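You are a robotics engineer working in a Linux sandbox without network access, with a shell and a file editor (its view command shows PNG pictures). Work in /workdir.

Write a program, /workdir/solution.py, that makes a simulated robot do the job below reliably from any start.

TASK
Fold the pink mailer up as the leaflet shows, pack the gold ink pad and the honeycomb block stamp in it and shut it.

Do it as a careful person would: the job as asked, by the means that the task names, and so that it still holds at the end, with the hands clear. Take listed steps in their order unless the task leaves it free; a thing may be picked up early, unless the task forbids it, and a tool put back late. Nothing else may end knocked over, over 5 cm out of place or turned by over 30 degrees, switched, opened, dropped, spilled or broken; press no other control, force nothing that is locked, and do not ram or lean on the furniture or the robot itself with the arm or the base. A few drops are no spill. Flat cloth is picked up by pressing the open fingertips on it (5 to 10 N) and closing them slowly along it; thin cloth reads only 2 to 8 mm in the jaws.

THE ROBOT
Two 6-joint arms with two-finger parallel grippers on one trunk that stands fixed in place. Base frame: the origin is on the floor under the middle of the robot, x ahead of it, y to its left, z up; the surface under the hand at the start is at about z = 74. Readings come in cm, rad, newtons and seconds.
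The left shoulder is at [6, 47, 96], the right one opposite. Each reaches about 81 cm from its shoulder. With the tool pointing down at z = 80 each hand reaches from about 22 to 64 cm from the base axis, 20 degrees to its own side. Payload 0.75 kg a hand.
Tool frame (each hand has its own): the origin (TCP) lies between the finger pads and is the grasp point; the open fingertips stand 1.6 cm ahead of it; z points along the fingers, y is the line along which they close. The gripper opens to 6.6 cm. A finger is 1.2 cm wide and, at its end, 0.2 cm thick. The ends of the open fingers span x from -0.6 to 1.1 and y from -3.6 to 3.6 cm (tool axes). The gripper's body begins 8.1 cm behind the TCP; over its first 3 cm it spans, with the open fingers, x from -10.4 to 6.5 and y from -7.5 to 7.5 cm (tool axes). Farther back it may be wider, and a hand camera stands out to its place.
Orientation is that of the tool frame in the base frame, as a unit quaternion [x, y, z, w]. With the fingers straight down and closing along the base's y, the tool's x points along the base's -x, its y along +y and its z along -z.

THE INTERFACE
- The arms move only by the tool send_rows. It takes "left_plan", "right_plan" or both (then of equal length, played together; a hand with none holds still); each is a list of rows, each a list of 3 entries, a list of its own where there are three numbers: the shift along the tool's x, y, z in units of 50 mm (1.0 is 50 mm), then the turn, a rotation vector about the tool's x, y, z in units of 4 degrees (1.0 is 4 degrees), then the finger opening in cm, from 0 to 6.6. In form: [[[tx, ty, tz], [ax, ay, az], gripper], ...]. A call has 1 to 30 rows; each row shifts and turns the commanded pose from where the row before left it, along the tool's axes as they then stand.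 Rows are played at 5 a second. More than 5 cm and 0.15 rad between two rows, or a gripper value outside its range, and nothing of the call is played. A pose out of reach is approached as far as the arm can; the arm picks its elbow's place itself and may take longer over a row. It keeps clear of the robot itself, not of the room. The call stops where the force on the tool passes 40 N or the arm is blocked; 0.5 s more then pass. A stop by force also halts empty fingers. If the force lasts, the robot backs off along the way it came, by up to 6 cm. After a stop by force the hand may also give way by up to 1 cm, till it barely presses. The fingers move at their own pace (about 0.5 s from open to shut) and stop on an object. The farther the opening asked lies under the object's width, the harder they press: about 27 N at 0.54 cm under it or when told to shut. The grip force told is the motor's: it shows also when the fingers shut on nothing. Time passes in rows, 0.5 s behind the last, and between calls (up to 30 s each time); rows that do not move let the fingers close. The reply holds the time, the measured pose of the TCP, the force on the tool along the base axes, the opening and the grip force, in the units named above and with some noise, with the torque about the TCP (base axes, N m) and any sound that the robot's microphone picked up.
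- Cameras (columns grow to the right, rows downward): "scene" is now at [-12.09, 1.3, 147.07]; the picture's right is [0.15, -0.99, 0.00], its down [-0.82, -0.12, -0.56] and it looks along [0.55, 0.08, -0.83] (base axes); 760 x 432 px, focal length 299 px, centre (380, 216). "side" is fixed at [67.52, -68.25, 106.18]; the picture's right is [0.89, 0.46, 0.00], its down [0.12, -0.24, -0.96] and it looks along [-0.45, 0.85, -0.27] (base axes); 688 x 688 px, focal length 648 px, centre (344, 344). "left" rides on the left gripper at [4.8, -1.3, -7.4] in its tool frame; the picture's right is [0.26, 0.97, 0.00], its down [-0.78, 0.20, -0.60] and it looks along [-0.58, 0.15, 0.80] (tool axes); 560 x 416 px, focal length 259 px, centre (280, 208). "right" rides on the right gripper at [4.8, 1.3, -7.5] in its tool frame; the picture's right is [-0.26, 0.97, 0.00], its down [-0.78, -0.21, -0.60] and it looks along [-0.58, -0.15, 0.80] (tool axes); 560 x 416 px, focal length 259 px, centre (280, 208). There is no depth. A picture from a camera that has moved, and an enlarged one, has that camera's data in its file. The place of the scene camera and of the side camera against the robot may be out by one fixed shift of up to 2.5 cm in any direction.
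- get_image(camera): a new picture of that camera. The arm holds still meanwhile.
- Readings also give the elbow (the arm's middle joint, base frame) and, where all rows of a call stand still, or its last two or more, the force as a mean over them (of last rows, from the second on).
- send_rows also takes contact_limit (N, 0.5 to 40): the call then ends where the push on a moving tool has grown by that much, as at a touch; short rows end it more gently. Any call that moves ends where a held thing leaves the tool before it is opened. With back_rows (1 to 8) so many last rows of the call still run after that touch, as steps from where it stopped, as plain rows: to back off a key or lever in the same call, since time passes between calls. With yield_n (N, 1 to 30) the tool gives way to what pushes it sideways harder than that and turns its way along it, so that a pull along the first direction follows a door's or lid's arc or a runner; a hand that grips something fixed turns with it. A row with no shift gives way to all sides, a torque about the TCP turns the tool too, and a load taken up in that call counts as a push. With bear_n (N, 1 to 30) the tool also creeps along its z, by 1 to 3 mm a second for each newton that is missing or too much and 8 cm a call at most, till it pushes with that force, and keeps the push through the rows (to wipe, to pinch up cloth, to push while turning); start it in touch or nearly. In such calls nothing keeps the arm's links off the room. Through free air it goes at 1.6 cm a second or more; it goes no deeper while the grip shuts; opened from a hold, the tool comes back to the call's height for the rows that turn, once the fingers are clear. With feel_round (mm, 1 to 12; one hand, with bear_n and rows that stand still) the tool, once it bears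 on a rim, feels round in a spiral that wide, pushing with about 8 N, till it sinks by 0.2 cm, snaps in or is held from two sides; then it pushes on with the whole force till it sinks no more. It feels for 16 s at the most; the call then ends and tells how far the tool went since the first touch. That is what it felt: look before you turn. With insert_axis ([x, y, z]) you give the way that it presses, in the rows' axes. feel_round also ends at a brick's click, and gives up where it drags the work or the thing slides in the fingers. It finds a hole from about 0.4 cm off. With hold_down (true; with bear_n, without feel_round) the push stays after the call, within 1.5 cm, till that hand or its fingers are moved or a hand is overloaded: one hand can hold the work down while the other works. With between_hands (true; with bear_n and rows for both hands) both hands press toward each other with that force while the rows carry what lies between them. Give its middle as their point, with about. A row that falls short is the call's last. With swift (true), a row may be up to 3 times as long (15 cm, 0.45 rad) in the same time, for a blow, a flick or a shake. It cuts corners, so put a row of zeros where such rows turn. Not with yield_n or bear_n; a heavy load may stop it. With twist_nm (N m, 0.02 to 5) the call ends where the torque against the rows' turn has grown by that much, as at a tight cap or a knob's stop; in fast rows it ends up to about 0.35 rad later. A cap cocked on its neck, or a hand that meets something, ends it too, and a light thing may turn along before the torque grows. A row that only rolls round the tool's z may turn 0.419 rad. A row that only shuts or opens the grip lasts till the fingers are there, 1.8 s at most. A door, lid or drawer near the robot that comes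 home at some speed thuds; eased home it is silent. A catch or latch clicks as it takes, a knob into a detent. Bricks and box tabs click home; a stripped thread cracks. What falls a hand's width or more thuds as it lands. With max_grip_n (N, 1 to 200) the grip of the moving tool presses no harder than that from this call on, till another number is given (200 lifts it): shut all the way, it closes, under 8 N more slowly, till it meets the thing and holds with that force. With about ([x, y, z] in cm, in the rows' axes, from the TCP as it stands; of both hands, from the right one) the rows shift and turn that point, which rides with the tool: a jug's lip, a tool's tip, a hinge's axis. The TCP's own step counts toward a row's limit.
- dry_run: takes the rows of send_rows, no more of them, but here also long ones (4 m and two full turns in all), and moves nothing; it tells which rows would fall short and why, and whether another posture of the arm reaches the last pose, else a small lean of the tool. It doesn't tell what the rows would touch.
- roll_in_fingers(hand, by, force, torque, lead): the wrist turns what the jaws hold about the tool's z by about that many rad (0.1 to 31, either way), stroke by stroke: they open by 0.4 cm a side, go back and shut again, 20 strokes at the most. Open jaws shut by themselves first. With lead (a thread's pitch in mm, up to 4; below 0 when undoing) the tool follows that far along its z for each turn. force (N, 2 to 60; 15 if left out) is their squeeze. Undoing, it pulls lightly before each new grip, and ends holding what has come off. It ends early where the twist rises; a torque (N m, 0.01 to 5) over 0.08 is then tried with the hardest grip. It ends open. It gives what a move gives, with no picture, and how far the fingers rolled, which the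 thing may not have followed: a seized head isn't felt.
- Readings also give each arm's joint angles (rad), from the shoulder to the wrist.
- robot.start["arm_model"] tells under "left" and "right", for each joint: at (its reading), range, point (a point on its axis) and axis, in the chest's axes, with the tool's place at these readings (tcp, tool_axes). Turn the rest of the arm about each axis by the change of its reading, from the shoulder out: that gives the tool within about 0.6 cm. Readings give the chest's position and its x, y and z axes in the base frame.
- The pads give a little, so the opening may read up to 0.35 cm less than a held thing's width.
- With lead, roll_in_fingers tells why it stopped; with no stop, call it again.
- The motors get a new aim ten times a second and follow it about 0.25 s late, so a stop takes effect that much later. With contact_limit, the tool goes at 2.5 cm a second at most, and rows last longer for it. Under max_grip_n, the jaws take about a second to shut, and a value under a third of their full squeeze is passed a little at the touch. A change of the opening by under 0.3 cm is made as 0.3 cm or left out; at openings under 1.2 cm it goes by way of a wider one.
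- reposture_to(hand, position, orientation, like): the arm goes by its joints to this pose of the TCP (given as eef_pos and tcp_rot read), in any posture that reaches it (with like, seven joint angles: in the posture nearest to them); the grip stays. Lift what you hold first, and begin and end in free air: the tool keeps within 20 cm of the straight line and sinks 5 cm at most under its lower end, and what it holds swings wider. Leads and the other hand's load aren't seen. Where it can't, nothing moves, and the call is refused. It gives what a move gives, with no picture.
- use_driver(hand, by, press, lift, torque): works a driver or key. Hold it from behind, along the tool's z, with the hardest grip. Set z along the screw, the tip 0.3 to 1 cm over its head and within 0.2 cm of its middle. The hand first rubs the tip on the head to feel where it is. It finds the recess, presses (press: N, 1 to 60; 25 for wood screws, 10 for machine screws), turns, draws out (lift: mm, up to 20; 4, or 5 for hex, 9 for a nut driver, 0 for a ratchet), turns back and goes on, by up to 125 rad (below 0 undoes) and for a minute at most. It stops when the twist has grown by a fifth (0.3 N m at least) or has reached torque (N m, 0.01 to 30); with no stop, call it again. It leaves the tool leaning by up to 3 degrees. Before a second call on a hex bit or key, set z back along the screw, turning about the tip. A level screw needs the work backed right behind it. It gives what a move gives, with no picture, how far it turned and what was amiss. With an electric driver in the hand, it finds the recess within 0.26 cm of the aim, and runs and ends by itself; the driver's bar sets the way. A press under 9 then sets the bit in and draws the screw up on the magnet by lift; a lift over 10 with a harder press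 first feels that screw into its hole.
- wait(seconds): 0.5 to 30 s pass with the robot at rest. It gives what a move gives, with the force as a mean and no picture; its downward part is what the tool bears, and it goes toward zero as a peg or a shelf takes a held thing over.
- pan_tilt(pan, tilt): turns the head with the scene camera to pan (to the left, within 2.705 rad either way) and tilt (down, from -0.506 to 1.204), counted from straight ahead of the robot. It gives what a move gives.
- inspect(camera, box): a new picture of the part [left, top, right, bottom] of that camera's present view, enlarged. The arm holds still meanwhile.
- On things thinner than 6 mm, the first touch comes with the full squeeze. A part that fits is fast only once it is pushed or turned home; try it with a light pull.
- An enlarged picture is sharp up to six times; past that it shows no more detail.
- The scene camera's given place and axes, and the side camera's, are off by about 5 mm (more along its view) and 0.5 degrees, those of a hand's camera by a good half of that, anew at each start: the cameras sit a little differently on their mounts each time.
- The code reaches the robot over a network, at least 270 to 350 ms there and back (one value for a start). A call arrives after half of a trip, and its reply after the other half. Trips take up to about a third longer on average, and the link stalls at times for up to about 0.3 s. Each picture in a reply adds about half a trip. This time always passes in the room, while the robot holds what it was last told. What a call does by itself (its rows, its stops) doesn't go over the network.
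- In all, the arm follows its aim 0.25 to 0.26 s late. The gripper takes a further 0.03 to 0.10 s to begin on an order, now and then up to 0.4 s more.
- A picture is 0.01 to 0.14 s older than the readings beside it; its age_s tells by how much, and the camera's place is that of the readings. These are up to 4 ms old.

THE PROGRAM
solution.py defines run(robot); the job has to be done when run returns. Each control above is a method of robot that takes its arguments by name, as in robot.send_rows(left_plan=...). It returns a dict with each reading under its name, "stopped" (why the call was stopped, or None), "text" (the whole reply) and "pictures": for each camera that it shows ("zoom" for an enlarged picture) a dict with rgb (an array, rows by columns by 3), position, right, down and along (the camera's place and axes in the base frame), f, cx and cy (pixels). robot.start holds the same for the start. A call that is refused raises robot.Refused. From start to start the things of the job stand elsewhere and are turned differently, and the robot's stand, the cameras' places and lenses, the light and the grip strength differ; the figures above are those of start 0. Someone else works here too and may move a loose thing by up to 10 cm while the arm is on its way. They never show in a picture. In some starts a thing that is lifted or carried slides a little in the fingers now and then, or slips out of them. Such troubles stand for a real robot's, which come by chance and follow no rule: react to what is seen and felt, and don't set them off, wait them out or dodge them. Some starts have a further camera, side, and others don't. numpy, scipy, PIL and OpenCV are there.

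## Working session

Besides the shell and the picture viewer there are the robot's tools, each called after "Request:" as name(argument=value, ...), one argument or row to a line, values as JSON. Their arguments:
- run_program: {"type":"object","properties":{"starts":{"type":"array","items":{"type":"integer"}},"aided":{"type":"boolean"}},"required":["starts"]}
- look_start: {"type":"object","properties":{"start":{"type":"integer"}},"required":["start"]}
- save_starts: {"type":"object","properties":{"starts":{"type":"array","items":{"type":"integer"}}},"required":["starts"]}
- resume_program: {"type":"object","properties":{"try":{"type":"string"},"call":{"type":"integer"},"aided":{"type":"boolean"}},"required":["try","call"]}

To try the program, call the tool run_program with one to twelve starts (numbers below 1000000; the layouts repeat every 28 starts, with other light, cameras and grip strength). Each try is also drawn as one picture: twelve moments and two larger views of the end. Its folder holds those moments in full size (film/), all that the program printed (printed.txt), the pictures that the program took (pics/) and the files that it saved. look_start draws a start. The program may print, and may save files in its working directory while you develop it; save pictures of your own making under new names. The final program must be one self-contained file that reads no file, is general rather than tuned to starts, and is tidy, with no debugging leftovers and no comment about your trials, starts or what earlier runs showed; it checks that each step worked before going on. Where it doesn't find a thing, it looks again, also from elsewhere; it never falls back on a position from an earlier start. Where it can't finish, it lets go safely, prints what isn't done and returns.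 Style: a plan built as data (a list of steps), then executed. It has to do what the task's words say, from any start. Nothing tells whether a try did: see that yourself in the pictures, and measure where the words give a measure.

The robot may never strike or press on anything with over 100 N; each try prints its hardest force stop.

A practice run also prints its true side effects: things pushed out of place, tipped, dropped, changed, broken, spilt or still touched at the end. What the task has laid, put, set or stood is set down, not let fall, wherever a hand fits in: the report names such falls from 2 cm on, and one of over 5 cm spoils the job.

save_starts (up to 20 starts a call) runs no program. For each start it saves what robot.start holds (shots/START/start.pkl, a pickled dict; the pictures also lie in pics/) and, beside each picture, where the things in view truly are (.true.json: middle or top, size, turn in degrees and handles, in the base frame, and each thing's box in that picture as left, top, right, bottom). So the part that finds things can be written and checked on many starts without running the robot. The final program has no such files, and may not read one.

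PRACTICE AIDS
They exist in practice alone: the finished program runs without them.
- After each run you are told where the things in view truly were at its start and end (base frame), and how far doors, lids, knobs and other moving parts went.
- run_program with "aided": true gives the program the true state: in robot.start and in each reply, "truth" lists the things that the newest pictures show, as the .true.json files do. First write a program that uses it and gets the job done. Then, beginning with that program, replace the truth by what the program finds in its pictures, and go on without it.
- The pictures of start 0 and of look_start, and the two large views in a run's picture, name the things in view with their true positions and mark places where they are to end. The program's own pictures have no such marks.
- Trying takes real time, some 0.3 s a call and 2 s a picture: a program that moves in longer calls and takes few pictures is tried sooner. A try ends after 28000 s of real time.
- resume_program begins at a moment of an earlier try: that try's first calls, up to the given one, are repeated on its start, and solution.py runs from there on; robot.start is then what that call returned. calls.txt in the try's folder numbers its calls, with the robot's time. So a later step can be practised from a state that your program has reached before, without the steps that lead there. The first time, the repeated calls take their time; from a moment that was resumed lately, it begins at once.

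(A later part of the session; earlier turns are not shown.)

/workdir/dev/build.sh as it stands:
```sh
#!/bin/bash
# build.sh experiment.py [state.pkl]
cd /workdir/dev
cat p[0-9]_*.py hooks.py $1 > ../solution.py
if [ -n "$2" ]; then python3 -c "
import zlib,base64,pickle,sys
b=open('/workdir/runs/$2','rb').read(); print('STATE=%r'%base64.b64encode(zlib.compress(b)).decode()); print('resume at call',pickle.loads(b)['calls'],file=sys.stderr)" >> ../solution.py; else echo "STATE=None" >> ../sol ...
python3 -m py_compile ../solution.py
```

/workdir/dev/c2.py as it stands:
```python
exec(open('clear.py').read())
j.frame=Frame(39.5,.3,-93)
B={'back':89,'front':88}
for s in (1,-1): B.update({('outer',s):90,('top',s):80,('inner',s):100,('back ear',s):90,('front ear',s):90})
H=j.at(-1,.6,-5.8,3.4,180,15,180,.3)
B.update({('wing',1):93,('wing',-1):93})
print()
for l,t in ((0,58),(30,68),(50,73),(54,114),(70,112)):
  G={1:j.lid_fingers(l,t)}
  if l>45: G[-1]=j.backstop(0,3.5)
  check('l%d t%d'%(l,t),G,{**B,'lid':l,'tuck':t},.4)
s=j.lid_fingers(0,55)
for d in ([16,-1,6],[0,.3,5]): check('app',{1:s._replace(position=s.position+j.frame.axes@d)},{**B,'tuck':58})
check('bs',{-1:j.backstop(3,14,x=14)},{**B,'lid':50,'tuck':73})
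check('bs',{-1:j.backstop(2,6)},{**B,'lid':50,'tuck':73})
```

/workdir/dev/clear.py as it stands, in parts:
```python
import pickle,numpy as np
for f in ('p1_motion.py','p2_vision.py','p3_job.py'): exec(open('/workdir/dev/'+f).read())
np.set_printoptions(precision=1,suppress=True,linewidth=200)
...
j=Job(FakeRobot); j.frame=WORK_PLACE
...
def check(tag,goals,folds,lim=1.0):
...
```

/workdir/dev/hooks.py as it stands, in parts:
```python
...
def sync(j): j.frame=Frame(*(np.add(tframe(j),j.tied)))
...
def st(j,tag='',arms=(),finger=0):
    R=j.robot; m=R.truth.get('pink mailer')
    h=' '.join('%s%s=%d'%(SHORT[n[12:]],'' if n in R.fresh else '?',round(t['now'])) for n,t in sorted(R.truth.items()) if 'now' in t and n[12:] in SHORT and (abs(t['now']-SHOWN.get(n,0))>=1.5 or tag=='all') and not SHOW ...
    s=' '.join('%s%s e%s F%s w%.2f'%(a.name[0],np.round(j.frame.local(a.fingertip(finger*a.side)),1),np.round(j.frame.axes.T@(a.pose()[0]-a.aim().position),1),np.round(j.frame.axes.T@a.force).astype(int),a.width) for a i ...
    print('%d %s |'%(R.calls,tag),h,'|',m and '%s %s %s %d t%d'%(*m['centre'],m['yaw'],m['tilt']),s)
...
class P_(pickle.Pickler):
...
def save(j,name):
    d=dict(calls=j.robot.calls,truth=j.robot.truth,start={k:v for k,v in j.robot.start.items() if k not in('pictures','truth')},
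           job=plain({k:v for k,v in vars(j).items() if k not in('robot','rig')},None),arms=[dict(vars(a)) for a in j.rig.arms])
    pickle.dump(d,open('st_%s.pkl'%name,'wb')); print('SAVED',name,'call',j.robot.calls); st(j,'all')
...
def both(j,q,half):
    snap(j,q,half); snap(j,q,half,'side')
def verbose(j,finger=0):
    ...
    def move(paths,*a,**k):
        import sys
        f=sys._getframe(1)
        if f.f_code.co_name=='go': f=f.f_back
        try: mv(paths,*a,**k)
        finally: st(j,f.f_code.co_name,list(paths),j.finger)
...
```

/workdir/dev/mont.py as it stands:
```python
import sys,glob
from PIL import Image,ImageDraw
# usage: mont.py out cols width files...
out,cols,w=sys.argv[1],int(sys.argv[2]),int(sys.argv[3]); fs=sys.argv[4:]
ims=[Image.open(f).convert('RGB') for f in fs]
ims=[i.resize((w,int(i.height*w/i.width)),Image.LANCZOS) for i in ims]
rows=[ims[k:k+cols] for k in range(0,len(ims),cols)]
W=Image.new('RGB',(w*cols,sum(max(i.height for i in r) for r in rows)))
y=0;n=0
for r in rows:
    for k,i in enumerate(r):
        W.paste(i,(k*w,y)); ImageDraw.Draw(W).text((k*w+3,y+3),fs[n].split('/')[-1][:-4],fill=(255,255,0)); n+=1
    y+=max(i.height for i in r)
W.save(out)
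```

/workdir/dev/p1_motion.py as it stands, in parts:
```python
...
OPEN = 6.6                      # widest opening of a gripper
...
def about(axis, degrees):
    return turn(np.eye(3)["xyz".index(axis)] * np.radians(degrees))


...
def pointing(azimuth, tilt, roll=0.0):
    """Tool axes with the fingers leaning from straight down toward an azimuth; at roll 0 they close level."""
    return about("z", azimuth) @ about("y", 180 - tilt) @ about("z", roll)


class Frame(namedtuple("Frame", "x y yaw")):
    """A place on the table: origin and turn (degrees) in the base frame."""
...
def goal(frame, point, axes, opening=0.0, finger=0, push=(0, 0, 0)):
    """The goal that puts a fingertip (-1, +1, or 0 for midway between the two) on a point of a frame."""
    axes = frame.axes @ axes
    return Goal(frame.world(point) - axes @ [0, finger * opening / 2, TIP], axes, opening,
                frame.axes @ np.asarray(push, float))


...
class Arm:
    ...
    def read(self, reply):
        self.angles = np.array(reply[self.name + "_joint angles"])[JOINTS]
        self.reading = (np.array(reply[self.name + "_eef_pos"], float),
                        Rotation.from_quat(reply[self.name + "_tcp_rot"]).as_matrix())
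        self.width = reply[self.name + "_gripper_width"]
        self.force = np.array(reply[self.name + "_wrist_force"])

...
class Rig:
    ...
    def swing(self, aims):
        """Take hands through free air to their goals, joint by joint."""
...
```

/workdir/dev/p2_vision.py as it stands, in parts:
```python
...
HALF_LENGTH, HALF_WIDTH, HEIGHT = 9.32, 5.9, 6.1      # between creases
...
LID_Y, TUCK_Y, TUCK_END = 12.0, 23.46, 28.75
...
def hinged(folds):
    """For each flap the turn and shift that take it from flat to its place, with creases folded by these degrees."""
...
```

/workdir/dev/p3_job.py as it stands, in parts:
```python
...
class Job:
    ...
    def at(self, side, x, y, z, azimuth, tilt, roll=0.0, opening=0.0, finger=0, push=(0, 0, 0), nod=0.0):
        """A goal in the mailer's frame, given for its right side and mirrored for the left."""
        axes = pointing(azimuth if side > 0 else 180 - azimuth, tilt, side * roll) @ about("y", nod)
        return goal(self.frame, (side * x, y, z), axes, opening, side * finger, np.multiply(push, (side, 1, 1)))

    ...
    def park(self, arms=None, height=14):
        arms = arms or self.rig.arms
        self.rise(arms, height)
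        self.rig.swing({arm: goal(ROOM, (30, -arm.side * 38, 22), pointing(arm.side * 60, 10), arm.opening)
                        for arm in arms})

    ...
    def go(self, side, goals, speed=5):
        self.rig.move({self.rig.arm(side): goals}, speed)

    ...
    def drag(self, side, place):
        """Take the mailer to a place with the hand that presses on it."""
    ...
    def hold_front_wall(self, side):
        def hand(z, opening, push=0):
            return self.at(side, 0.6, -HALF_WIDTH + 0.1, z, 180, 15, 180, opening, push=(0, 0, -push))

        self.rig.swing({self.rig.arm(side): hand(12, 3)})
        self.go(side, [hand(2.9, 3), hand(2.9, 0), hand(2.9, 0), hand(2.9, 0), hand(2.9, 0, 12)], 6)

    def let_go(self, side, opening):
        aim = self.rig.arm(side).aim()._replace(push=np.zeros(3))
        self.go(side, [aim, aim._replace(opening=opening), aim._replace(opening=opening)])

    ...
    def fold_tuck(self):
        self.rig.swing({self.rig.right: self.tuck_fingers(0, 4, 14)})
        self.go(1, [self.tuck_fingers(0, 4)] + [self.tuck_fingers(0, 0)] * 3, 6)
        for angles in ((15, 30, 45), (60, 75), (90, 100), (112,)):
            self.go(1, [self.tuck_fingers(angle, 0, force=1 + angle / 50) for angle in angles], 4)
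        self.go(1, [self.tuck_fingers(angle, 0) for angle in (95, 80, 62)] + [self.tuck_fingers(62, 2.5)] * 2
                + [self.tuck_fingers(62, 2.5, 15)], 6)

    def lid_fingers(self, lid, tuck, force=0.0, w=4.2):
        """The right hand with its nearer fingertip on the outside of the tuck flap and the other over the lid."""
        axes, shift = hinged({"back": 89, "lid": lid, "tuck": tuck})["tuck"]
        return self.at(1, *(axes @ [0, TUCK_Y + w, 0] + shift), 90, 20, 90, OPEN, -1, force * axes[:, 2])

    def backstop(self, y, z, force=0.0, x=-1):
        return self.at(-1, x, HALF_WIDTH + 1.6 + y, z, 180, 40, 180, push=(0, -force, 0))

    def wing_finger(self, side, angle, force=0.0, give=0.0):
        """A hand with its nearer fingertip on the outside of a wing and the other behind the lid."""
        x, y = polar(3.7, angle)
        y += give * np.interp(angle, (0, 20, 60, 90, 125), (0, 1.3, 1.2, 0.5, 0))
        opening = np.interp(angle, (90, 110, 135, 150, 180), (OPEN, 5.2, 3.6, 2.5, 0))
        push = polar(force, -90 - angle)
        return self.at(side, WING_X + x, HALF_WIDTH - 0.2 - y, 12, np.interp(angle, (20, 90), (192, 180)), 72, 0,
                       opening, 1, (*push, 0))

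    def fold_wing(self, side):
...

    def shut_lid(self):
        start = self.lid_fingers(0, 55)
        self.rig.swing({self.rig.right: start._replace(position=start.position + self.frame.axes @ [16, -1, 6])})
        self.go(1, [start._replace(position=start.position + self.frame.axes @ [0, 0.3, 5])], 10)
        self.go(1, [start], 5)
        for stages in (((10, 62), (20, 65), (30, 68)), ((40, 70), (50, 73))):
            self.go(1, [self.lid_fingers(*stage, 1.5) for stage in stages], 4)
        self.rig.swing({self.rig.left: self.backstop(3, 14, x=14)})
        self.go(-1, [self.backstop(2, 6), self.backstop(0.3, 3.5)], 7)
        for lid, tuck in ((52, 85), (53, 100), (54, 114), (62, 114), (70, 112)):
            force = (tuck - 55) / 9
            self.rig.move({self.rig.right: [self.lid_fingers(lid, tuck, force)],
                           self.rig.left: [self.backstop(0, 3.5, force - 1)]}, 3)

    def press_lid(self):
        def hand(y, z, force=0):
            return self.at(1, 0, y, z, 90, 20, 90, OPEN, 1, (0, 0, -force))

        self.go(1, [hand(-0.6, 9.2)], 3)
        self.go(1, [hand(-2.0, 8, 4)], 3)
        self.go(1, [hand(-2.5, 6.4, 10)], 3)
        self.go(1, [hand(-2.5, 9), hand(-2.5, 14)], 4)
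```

```bash
cd /workdir/dev; python3 - <<'E'
s=open('p3_job.py').read()
s=s.replace("90, 20, 90, OPEN, -1, force","90, 20, -90, OPEN, 1, force").replace("self.at(1, 0, y, z, 90, 20, 90, OPEN, 1,","self.at(1, 0, y, z, 90, 20, -90, OPEN, -1,")
s=s.replace("HALF_WIDTH + 1.6 + y, z, 180, 40, 180,","HALF_WIDTH + 0.4 + y, z, 210, 45, 180 - 22,")
s=s.replace("[16, -1, 6]","[14, 0, 2.5]").replace("[0, 0.3, 5]","[0, 0, 2]")
open('p3_job.py','w').write(s)
E
sed -i 's/(\[16,-1,6\],\[0,.3,5\])/([14,0,2.5],[0,0,2])/' c2.py; echo "print(j.frame.axes.T@j.backstop(0,3).axes*10)" >> c2.py; python3 c2.py
```

```text
l0 t58 | R q=[ 56  55  21 -17  93 -34], f+1/tuck -0.1
l30 t68 | R q=[ 62  41  55 -19  76 -22], f+1/tuck -0.0
l50 t73 | R q=[ 64  41  64 -20  68 -16], f+1/tuck -0.0, L q=None, f-1/back -0.1, f-1/lid 0.2, f+1/back THRU, f+1/lid THRU, hands 5.7
l54 t114 | R q=[ 62  44  63 -20  66 -17], f+1/tuck 0.0, L q=None, f-1/back -0.1, f-1/lid 0.2, f+1/back THRU, f+1/lid THRU, hands 3.5
l70 t112 | R q=[ 63  46  65 -21  62 -15], f-1/lid 0.2, f+1/tuck 0.0, L q=None, f-1/back -0.1, f-1/lid 0.2, f+1/back THRU, f+1/lid THRU, hands 4.0
app | R q=[ 47  20  77 -16  70 -36]
app | R q=None
bs | L q=[22 50 55 44 87 49]
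bs | L q=None
[[ 3.8 -6.9  6.1]
 [-6.5 -6.7 -3.5]
 [ 6.6 -2.6 -7.1]]
```

```bash
cd /workdir/dev; python3 - <<'E'
s=open('p3_job.py').read()
a=s.index("    def backstop("); b=s.index("    def wing_finger(")
s=s[:a]+'''    def backstop(self, y, z, force=0.0, x=-0.5):
        """The left hand with the flank of its shut fingers behind the back wall."""
        return goal(self.frame, (-x, HALF_WIDTH + 0.45 + y, z), pointing(0, 45, 180) @ about("x", -19), push=(0, -force, 0))

'''+s[b:]
open('p3_job.py','w').write(s)
E
sed -i 's/Frame(39.5,.3,-93)/Frame(36.5,.3,-92)/' c2.py; python3 c2.py
```

```text
l0 t58 | R q=[ 59  46  39 -17  86 -30], f+1/tuck -0.1
l30 t68 | R q=[ 65  38  62 -19  73 -19], f+1/tuck -0.0
l50 t73 | R q=[ 67  38  70 -20  67 -13], f+1/tuck 0.0, L q=[37 60 58 54 65 92], f-1/back 0.2, f+1/back -0.1, f+1/lid -0.1, hands 5.8
l54 t114 | R q=[ 65  41  69 -21  64 -15], f+1/tuck -0.0, L q=[37 60 58 54 65 92], f-1/back 0.2, f+1/back -0.1, f+1/lid -0.1, hands 4.6
l70 t112 | R q=[ 66  43  71 -22  60 -12], f-1/lid 0.2, f+1/tuck 0.0, L q=[37 60 58 54 65 92], f-1/back 0.2, f+1/back -0.1, f+1/lid -0.1, hands 4.0
app | R q=[ 49  17  83 -17  69 -34]
app | R q=[ 58  47  31 -17  91 -31]
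bs | L q=[22 41 74 49 78 85]
bs | L q=[36 61 50 52 70 97]
[[ 7.1 -2.3  6.7]
 [ 0.  -9.5 -3.3]
 [ 7.1  2.3 -6.7]]
```

```bash
cd /workdir/dev; cat > x9.py <<'E'
def experiment(j):
    R=j.rig.right; L=j.rig.left; verbose(j,0)
    j.hold_front_wall(-1); sync(j); j.drag(-1,Frame(36,0,-90)); sync(j); j.fold_tuck(); 
    import builtins; P=builtins.print; builtins.print=lambda *a,**k:0
    j.fold_wing(1); j.let_go(-1,2); j.park(); sync(j)
    j.hold_front_wall(1); sync(j); j.fold_wing(-1); j.let_go(1,2); j.park(); sync(j)
    builtins.print=P
    save(j,'wings'); both(j,(0,3,10),22); j.finger=1
    j.shut_lid(); both(j,(0,0,6),14); save(j,'entered'); j.finger=-1
    j.press_lid(); j.park(); st(j,'all'); both(j,(0,0,6),14)
E
./build.sh x9.py 043_start3/st_packed.pkl
```

```text
resume at call 399
```

Request:
resume_program(
  try="043_start3",
  call=399,
  aided=true,
)

```text
start 3: the program ran to its end; ended at 845 s after 126 calls; force stops 0; side effects: none; picture: runs/046_start3/film.png
truly, at the start (base frame, cm): pink mailer middle [29.5, 0.7, 74.1], turned -120.0 degrees; gold ink pad middle [39.5, 32.0, 74.9], turned 152.0 degrees; pink mailer inside top [29.8, 0.5, 74.3], turned -120.0 degrees; honeycomb block stamp middle [36.8, -35.5, 74.9], turned -96.0 degrees; pink mailer right lid wing middle [39.8, -17.2, 74.1], turned to 0.0 degrees (shut 90.0, open 0.0); pink mailer right back ear middle [31.4, -13.8, 74.1], turned to 0.0 degrees (shut 90.0, open 0.0); pink mailer lid middle [44.9, -8.1, 74.1], turned to -0.0 degrees (shut 90.0, open 0.0); pink mailer left front ear middle [27.6, 15.2, 74.1], turned to -0.0 degrees (shut 90.0, open 0.0); pink mailer left outer wall middle [35.6, 11.5, 74.1], turned to -0.0 degrees (shut 90.0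, open 0.0); pink mailer left wall top middle [37.3, 14.4, 74.1], turned to 0.0 degrees (shut 90.0, open 0.0); pink mailer back wall middle [37.3, -3.7, 74.1], turned to -0.0 degrees (shut 90.0, open 0.0); pink mailer left inner wall middle [39.0, 17.3, 74.1], turned to 0.0 degrees (shut 90.0, open 0.0); pink mailer tuck flap middle [52.2, -12.3, 74.1], turned to -0.0 degrees (shut 90.0, open 0.0); pink mailer right outer wall middle [23.3, -10.1, 74.1], turned to -0.0 degrees (shut 90.0, open 0.0); pink mailer right wall top middle [21.7, -13.0, 74.1], turned to 0.0 degrees (shut 90.0, open 0.0); pink mailer right inner wall middle [20.0, -15.9, 74.1], turned to 0.0 degrees (shut 90.0, open 0.0)
truly, at the end (base frame, cm): pink mailer middle [36.3, -4.2, 74.1], turned -82.0 degrees; gold ink pad middle [37.4, -0.7, 75.2], turned 96.0 degrees; pink mailer inside top [36.7, -4.2, 74.3], turned -82.0 degrees; honeycomb block stamp middle [38.0, -7.5, 75.2], turned -82.0 degrees; pink mailer right lid wing middle [41.4, -11.6, 86.2], turned to 94.5 degrees (shut 90.0, open 0.0); pink mailer right wall top middle [37.6, -13.1, 80.3], turned to 80.9 degrees (shut 90.0, open 0.0); pink mailer right outer wall middle [37.6, -13.5, 77.2], turned to 89.6 degrees (shut 90.0, open 0.0); pink mailer right inner wall middle [37.5, -12.8, 77.4], turned to 98.3 degrees (shut 90.0, open 0.0); pink mailer tuck flap middle [40.5, -3.6, 93.2], turned to 57.7 degrees (shut 90.0, open 0.0); pink mailer left lid wing middle [39.2, 4.3, 86.2], turned to 94.1 degrees (shut 90.0, open 0.0); pink mailer left wall top middle [35.1, 4.7, 80.3], turned to 80.9 degrees (shut 90.0, open 0.0); pink mailer lid middle [42.5, -3.3, 86.0], turned to -1.1 degrees (shut 90.0, open 0.0); pink mailer front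 wall middle [30.4, -5.0, 77.2], turned to 89.2 degrees (shut 90.0, open 0.0); pink mailer left outer wall middle [35.0, 5.0, 77.2], turned to 89.6 degrees (shut 90.0, open 0.0); pink mailer left inner wall middle [35.1, 4.3, 77.4], turned to 98.3 degrees (shut 90.0, open 0.0); pink mailer left back ear middle [38.4, 5.2, 77.1], turned to 89.5 degrees (shut 90.0, open 0.0)
truly, parts that move: pink mailer right lid wing turns from 90 (shut) to 0 (open) degrees: 0 at the start, -2.5 to 172 on the way, 94.5 at the end; pink mailer right back ear turns from 90 (shut) to 0 (open) degrees: 0 at the start, 0 to 0 on the way, 0 at the end; pink mailer lid turns from 90 (shut) to 0 (open) degrees: -0 at the start, -5.9 to 8.1 on the way, -1.1 at the end; pink mailer left front ear turns from 90 (shut) to 0 (open) degrees: -0 at the start, -0 to 89.5 on the way, 89.5 at the end; pink mailer left outer wall turns from 90 (shut) to 0 (open) degrees: -0 at the start, -0 to 89.6 on the way, 89.6 at the end; pink mailer left wall top turns from 90 (shut) to 0 (open) degrees: 0 at the start, 0 to 80.9 on the way, 80.9 at the end; pink mailer back wall turns from 90 (shut) to 0 (open) degrees: -0 at the start, -0 to 91.3 on the way, 88.8 at the end; pink mailer left inner wall turns from 90 (shut) to 0 (open) degrees: 0 at the start, 0 to 98.7 on the way, 98.3 at the end
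 4.7  3.5 16.6] e[-0.5  0.1 -0.1] F[ 4 -7  3] w0.19
419 fold_tuck | tuck=58 | 36.5 0.9 74.2 -89 t0 r[14.6  3.4 19.1] e[-0.4 -0.2 -0.1] F[-4  5 -4] w2.47
SAVED wings call 483
483 all | B?=90 F?=90 Lbe=90 Lfe?=90 Lin=98 Lwing=94 Lout=90 Ltop=81 lid=0 Rbe?=90 Rfe?=90 Rin=98 Rwing=95 Rout=90 Rtop=81 tuck=54 | 35.9 0.5 74.1 -90 t0 
489 shut_lid |  | 35.9 0.5 74.1 -90 t0 r[-0.2  3.  22.4] e[-0.3  0.   0.1] F[12 -7 -3] w6.55
491 shut_lid | tuck=62 | 35.9 0.5 74.1 -90 t0 r[-0.2  2.9 19.5] e[-0.3  0.  -0.8] F[-16   9   3] w6.55
493 shut_lid | lid=5 tuck=83 | 35.9 0.5 74.1 -90 t0 r[-0.  -3.5 15.4] e[-0.1  0.2 -0.5] F[-10   5   2] w6.58
495 shut_lid | lid=8 tuck=126 | 35.9 0.5 74.1 -90 t0 r[-0.2 -5.9 11.8] e[-0.3  0.3  0.2] F[-1  0  6] w6.58
499 shut_lid | lid=1 tuck=106 | 36.1 -2.3 74.1 -90 t0 l[0.5 6.9 3.6] e[0.  0.2 0.1] F[0 4 2] w0.00
501 shut_lid | lid=-4 tuck=68 | 35.5 -2.9 74.2 -87 t0 r[-0.  -5.4 10.2] e[-0.1  0.5 -0.4] F[ 1 -2  4] w6.55 l[0.7 6.  3.2] e[ 0.2 -0.4 -0.3] F[ 3  7 -1] w0.00
503 shut_lid | lid=-6 | 34.8 -3.2 74.5 -84 t3 r[ 0.  -4.2  9.5] e[-0.   0.8 -0.1] F[ 9 -5  1] w6.55 l[0.7 5.5 3.2] e[ 0.2 -0.9 -0.3] F[ 1  2 -1] w0.00
505 shut_lid | tuck=63 | 33.9 -4.1 75.2 -79 t10 r[ 0.1 -2.8  9.1] e[0.1 1.4 0. ] F[10 -6  2] w6.55 l[0.8 4.9 3.2] e[ 0.3 -1.4 -0.3] F[-3 -3  0] w0.00
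507 shut_lid | tuck=78 | 33.5 -4.5 75.6 -77 t14 r[ 0.1 -3.   7.9] e[0.1 1.5 0.4] F[ 1 -1  5] w6.55 l[0.8 4.9 3.2] e[ 0.3 -1.4 -0.3] F[-3 -1  0] w0.00
509 shut_lid | tuck=94 | 33.2 -4.6 75.9 -76 t17 r[ 0.1 -3.2  6.5] e[0.1 1.5 0.4] F[ 1 -1  5] w6.55 l[0.6 4.9 3.1] e[ 0.2 -1.3 -0.4] F[-8 -7  0] w0.00
SAVED entered call 511
511 all | B=90 F=90 Lbe=90 Lfe?=90 Lin=98 Lwing=94 Lout=90 Ltop=81 lid=-4 Rbe?=90 Rfe?=90 Rin=98 Rwing=95 Rout?=90 Rtop=81 tuck=95 | 33.2 -4.6 75.9 -77 t17 
513 press_lid | lid=-2 | 32.9 -4.7 75.0 -77 t8 r[-0.  -0.6  8.7] e[-0.   0.  -0.5] F[-9  3 -1] w6.55
515 press_lid | tuck=108 | 32.9 -4.7 74.4 -77 t3 r[ 0.2 -1.8  7.3] e[ 0.2  0.2 -0.7] F[-4  3  2] w6.53
517 press_lid | lid=-5 tuck=116 | 32.8 -4.7 74.1 -77 t0 r[ 0.1 -2.   6.5] e[0.1 0.6 0.1] F[-1  2 17] w6.43
519 press_lid | lid=-2 tuck=61 | 32.6 -4.4 74.1 -79 t0 r[-0.2 -2.8 13.1] e[-0.2 -0.3 -0.8] F[-3  1 -5] w6.55
521 rise |  | 32.6 -4.3 74.2 -79 t0 l[ 0.9  5.6 11.8] e[ 0.5 -0.7 -1.1] F[ 2  2 -4] w0.00 r[-0.2 -2.8 13.3] e[-0.2 -0.2 -0.7] F[ 2  1 -4] w6.55
523 all | B?=89 F=89 Lbe=90 Lfe?=90 Lin=98 Lwing=94 Lout=90 Ltop=81 lid=-1 Rbe?=90 Rfe?=90 Rin=98 Rwing=94 Rout=90 Rtop=81 tuck=58 | 36.3 -4.2 74.1 -82 t0
```

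```bash
cd /workdir; cat runs/046_start3/printed.txt | sed -n 1,16p| cut -c1-170;  python3 dev/mont.py dev/m1.png 2 500 $(ls runs/046_start3/pics/*.png)
```

```text
403 hold_front_wall | B=89 F=90 Lbe=90 Lfe?=90 Lin=99 Lout=90 Ltop=81 Rbe?=90 Rfe?=90 Rin=98 Rout=90 Rtop=81 | 40.0 0.2 74.2 -94 t0 l[-0.2 -6.   2.7] e[ 0.4 -0.2 -0.2] F[
405 drag |  | 36.7 0.9 74.2 -89 t0 l[-0.3 -9.3  2.7] e[-0.7  0.4 -0.2] F[3 9 8] w0.19
409 fold_tuck | lid=-2 tuck=2 | 36.6 0.9 74.1 -90 t0 r[ 4.7  6.4 20.7] e[-0.5  0.1  0. ] F[ 4 -4  2] w0.19
411 fold_tuck | lid=0 tuck=44 | 36.6 0.9 74.1 -90 t0 r[ 4.7  4.1 19.9] e[-0.5 -0.1  0.1] F[-2  5  0] w0.19
413 fold_tuck | tuck=74 | 36.5 0.9 74.1 -90 t0 r[ 4.7  3.2 18.6] e[-0.5 -0.1  0. ] F[-1  0  2] w0.19
415 fold_tuck | tuck=101 | 36.5 0.9 74.2 -90 t0 r[ 4.7  3.3 17.2] e[-0.5  0.1 -0.1] F[ 5 -6  3] w0.19
417 fold_tuck | lid=-2 Rwing=-2 tuck=113 | 36.5 0.9 74.2 -90 t0 r[ 4.7  3.5 16.6] e[-0.5  0.1 -0.1] F[ 4 -7  3] w0.19
419 fold_tuck | tuck=58 | 36.5 0.9 74.2 -89 t0 r[14.6  3.4 19.1] e[-0.4 -0.2 -0.1] F[-4  5 -4] w2.47
SAVED wings call 483
483 all | B?=90 F?=90 Lbe=90 Lfe?=90 Lin=98 Lwing=94 Lout=90 Ltop=81 lid=0 Rbe?=90 Rfe?=90 Rin=98 Rwing=95 Rout=90 Rtop=81 tuck=54 | 35.9 0.5 74.1 -90 t0 
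489 shut_lid |  | 35.9 0.5 74.1 -90 t0 r[-0.2  3.  22.4] e[-0.3  0.   0.1] F[12 -7 -3] w6.55
491 shut_lid | tuck=62 | 35.9 0.5 74.1 -90 t0 r[-0.2  2.9 19.5] e[-0.3  0.  -0.8] F[-16   9   3] w6.55
493 shut_lid | lid=5 tuck=83 | 35.9 0.5 74.1 -90 t0 r[-0.  -3.5 15.4] e[-0.1  0.2 -0.5] F[-10   5   2] w6.58
495 shut_lid | lid=8 tuck=126 | 35.9 0.5 74.1 -90 t0 r[-0.2 -5.9 11.8] e[-0.3  0.3  0.2] F[-1  0  6] w6.58
499 shut_lid | lid=1 tuck=106 | 36.1 -2.3 74.1 -90 t0 l[0.5 6.9 3.6] e[0.  0.2 0.1] F[0 4 2] w0.00
501 shut_lid | lid=-4 tuck=68 | 35.5 -2.9 74.2 -87 t0 r[-0.  -5.4 10.2] e[-0.1  0.5 -0.4] F[ 1 -2  4] w6.55 l[0.7 6.  3.2] e[ 0.2 -0.4 -0.3] F[ 3  7 -1] w0.00
```

View /workdir/dev/m1.png

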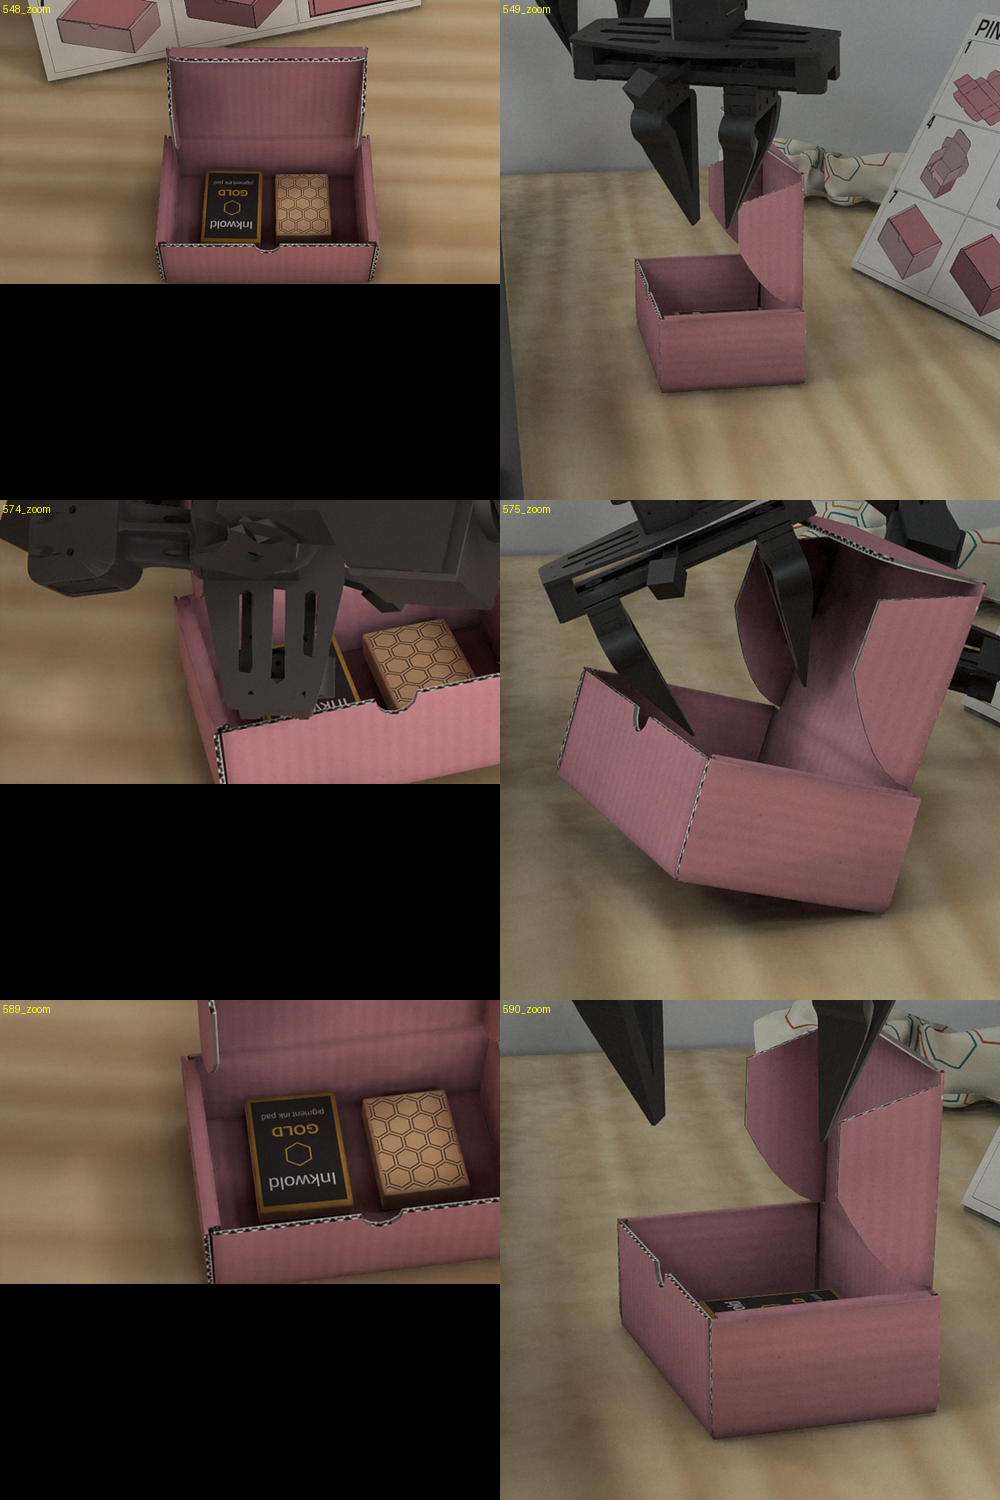

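```bash
cd /workdir/dev; python3 - <<'E'
s=open('p3_job.py').read()
a=s.index("    def lid_fingers("); b=s.index("    def wing_finger(")
s=s[:a]+'''    def lid_fingers(self, lid, tuck, force=0.0, w=3.3):
        """The right hand with its nearer fingertip on the outside of the tuck flap and the other over the lid."""
        axes, shift = hinged({"back": 89, "lid": lid, "tuck": tuck})["tuck"]
        return self.at(1, *(axes @ [-2.5, TUCK_Y + w, 0] + shift), 90, np.interp(lid, (0, 55), (8, 18)), -90, OPEN, 1,
                       force * axes[:, 2])

    def backstop(self, y, z, force=0.0, x=2):
        """The left hand with the flank of its shut fingers behind the back wall."""
        return goal(self.frame, (-x, HALF_WIDTH + 0.45 + y, z), pointing(0, 65, 0) @ about("x", 19), push=(0, -force, 0))

'''+s[b:]
a=s.index("    def shut_lid(")
s=s[:a]+'''    def shut_lid(self):
        self.rig.swing({self.rig.left: self.backstop(2, 9, x=16)})
        self.go(-1, [self.backstop(1.5, 4), self.backstop(0.2, 3.5)], 7)
        start = self.lid_fingers(0, 55)
        self.rig.swing({self.rig.right: start._replace(position=start.position + self.frame.axes @ [16, 0, 3])})
        self.go(1, [start._replace(position=start.position + self.frame.axes @ [0, 0, 2.5])], 10)
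        self.go(1, [start], 5)
        for lid, tuck in ((5, 70), (15, 80), (25, 86), (35, 90), (45, 96), (54, 104), (58, 112), (64, 112), (70, 110)):
            force = (tuck - 55) / 7
            self.rig.move({self.rig.right: [self.lid_fingers(lid, tuck, force)],
                           self.rig.left: [self.backstop(0, 3.5, max(0, -force * np.cos(np.radians(lid + tuck))))]}, 3)

    def press_lid(self):
        def hand(y, z, force=0):
            return self.at(1, -2.5, y, z, 90, 18, -90, OPEN, -1, (0, 0, -force))

        self.go(1, [hand(-0.2, 8.4)], 3)
        self.go(1, [hand(-1.5, 7.8, 4)], 3)
        self.go(1, [hand(-2.2, 6.4, 10)], 3)
        self.go(1, [hand(-2.2, 9), hand(-2.2, 14)], 4)
'''
open('p3_job.py','w').write(s)
E
cat > c2.py <<'E'
exec(open('clear.py').read())
j.frame=Frame(36,.5,-90)
B={'back':89,'front':88}
for s in (1,-1): B.update({('outer',s):90,('top',s):80,('inner',s):100,('back ear',s):90,('front ear',s):90,('wing',s):94})
for l,t in ((0,55),(25,86),(54,104),(70,110)):
  check('l%d t%d'%(l,t),{1:j.lid_fingers(l,t),-1:j.backstop(0,3.5)},{**B,'lid':l,'tuck':t},.4)
s=j.lid_fingers(0,55)
for d in ([16,0,3],[0,0,2.5]): check('app',{1:s._replace(position=s.position+j.frame.axes@d)},{**B,'tuck':58})
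check('bs',{-1:j.backstop(2,9,x=16)},B)
print(j.frame.axes.T@j.backstop(0,3).axes*10)
E
python3 c2.py
```

```text
l0 t55 | R q=None, f+1/tuck -0.1, L q=[  31   58   75   79   67 -120], f-1/back -0.1, f-1/lid -0.1, f-1/back earL -0.0, f-1/wingL 0.0, f-1/outerL 0.0, f-1/innerL 0.3, f+1/back 0.2, hands 4.2
l25 t86 | R q=[ 62  50  39 -11  85 -28], f+1/tuck -0.0, L q=[  31   58   75   79   67 -120], f-1/back -0.1, f-1/lid -0.1, f-1/back earL -0.0, f-1/wingL 0.1, f-1/outerL 0.0, f-1/innerL 0.3, f+1/back 0.2, hands 4.6
l54 t104 | R q=[ 66  45  59 -17  70 -19], f+1/tuck -0.0, L q=[  31   58   75   79   67 -120], f-1/back -0.1, f-1/lid -0.1, f-1/back earL -0.0, f-1/wingL 0.1, f-1/outerL 0.0, f-1/innerL 0.3, f+1/back 0.2, hands 6.1
l70 t110 | R q=[ 67  47  62 -18  65 -17], f+1/tuck -0.0, L q=[  31   58   75   79   67 -120], f-1/back -0.1, f-1/lid -0.1, f-1/back earL -0.0, f-1/wingL 0.2, f-1/outerL 0.0, f-1/innerL 0.3, f+1/back 0.2, hands 5.5
app | R q=[ 45  25  69  -6  80 -44]
app | R q=None
bs | L q=[  15   46   89   69   78 -125]
[[-4.2  3.   8.6]
 [ 0.   9.5 -3.3]
 [-9.1 -1.4 -4. ]]
```

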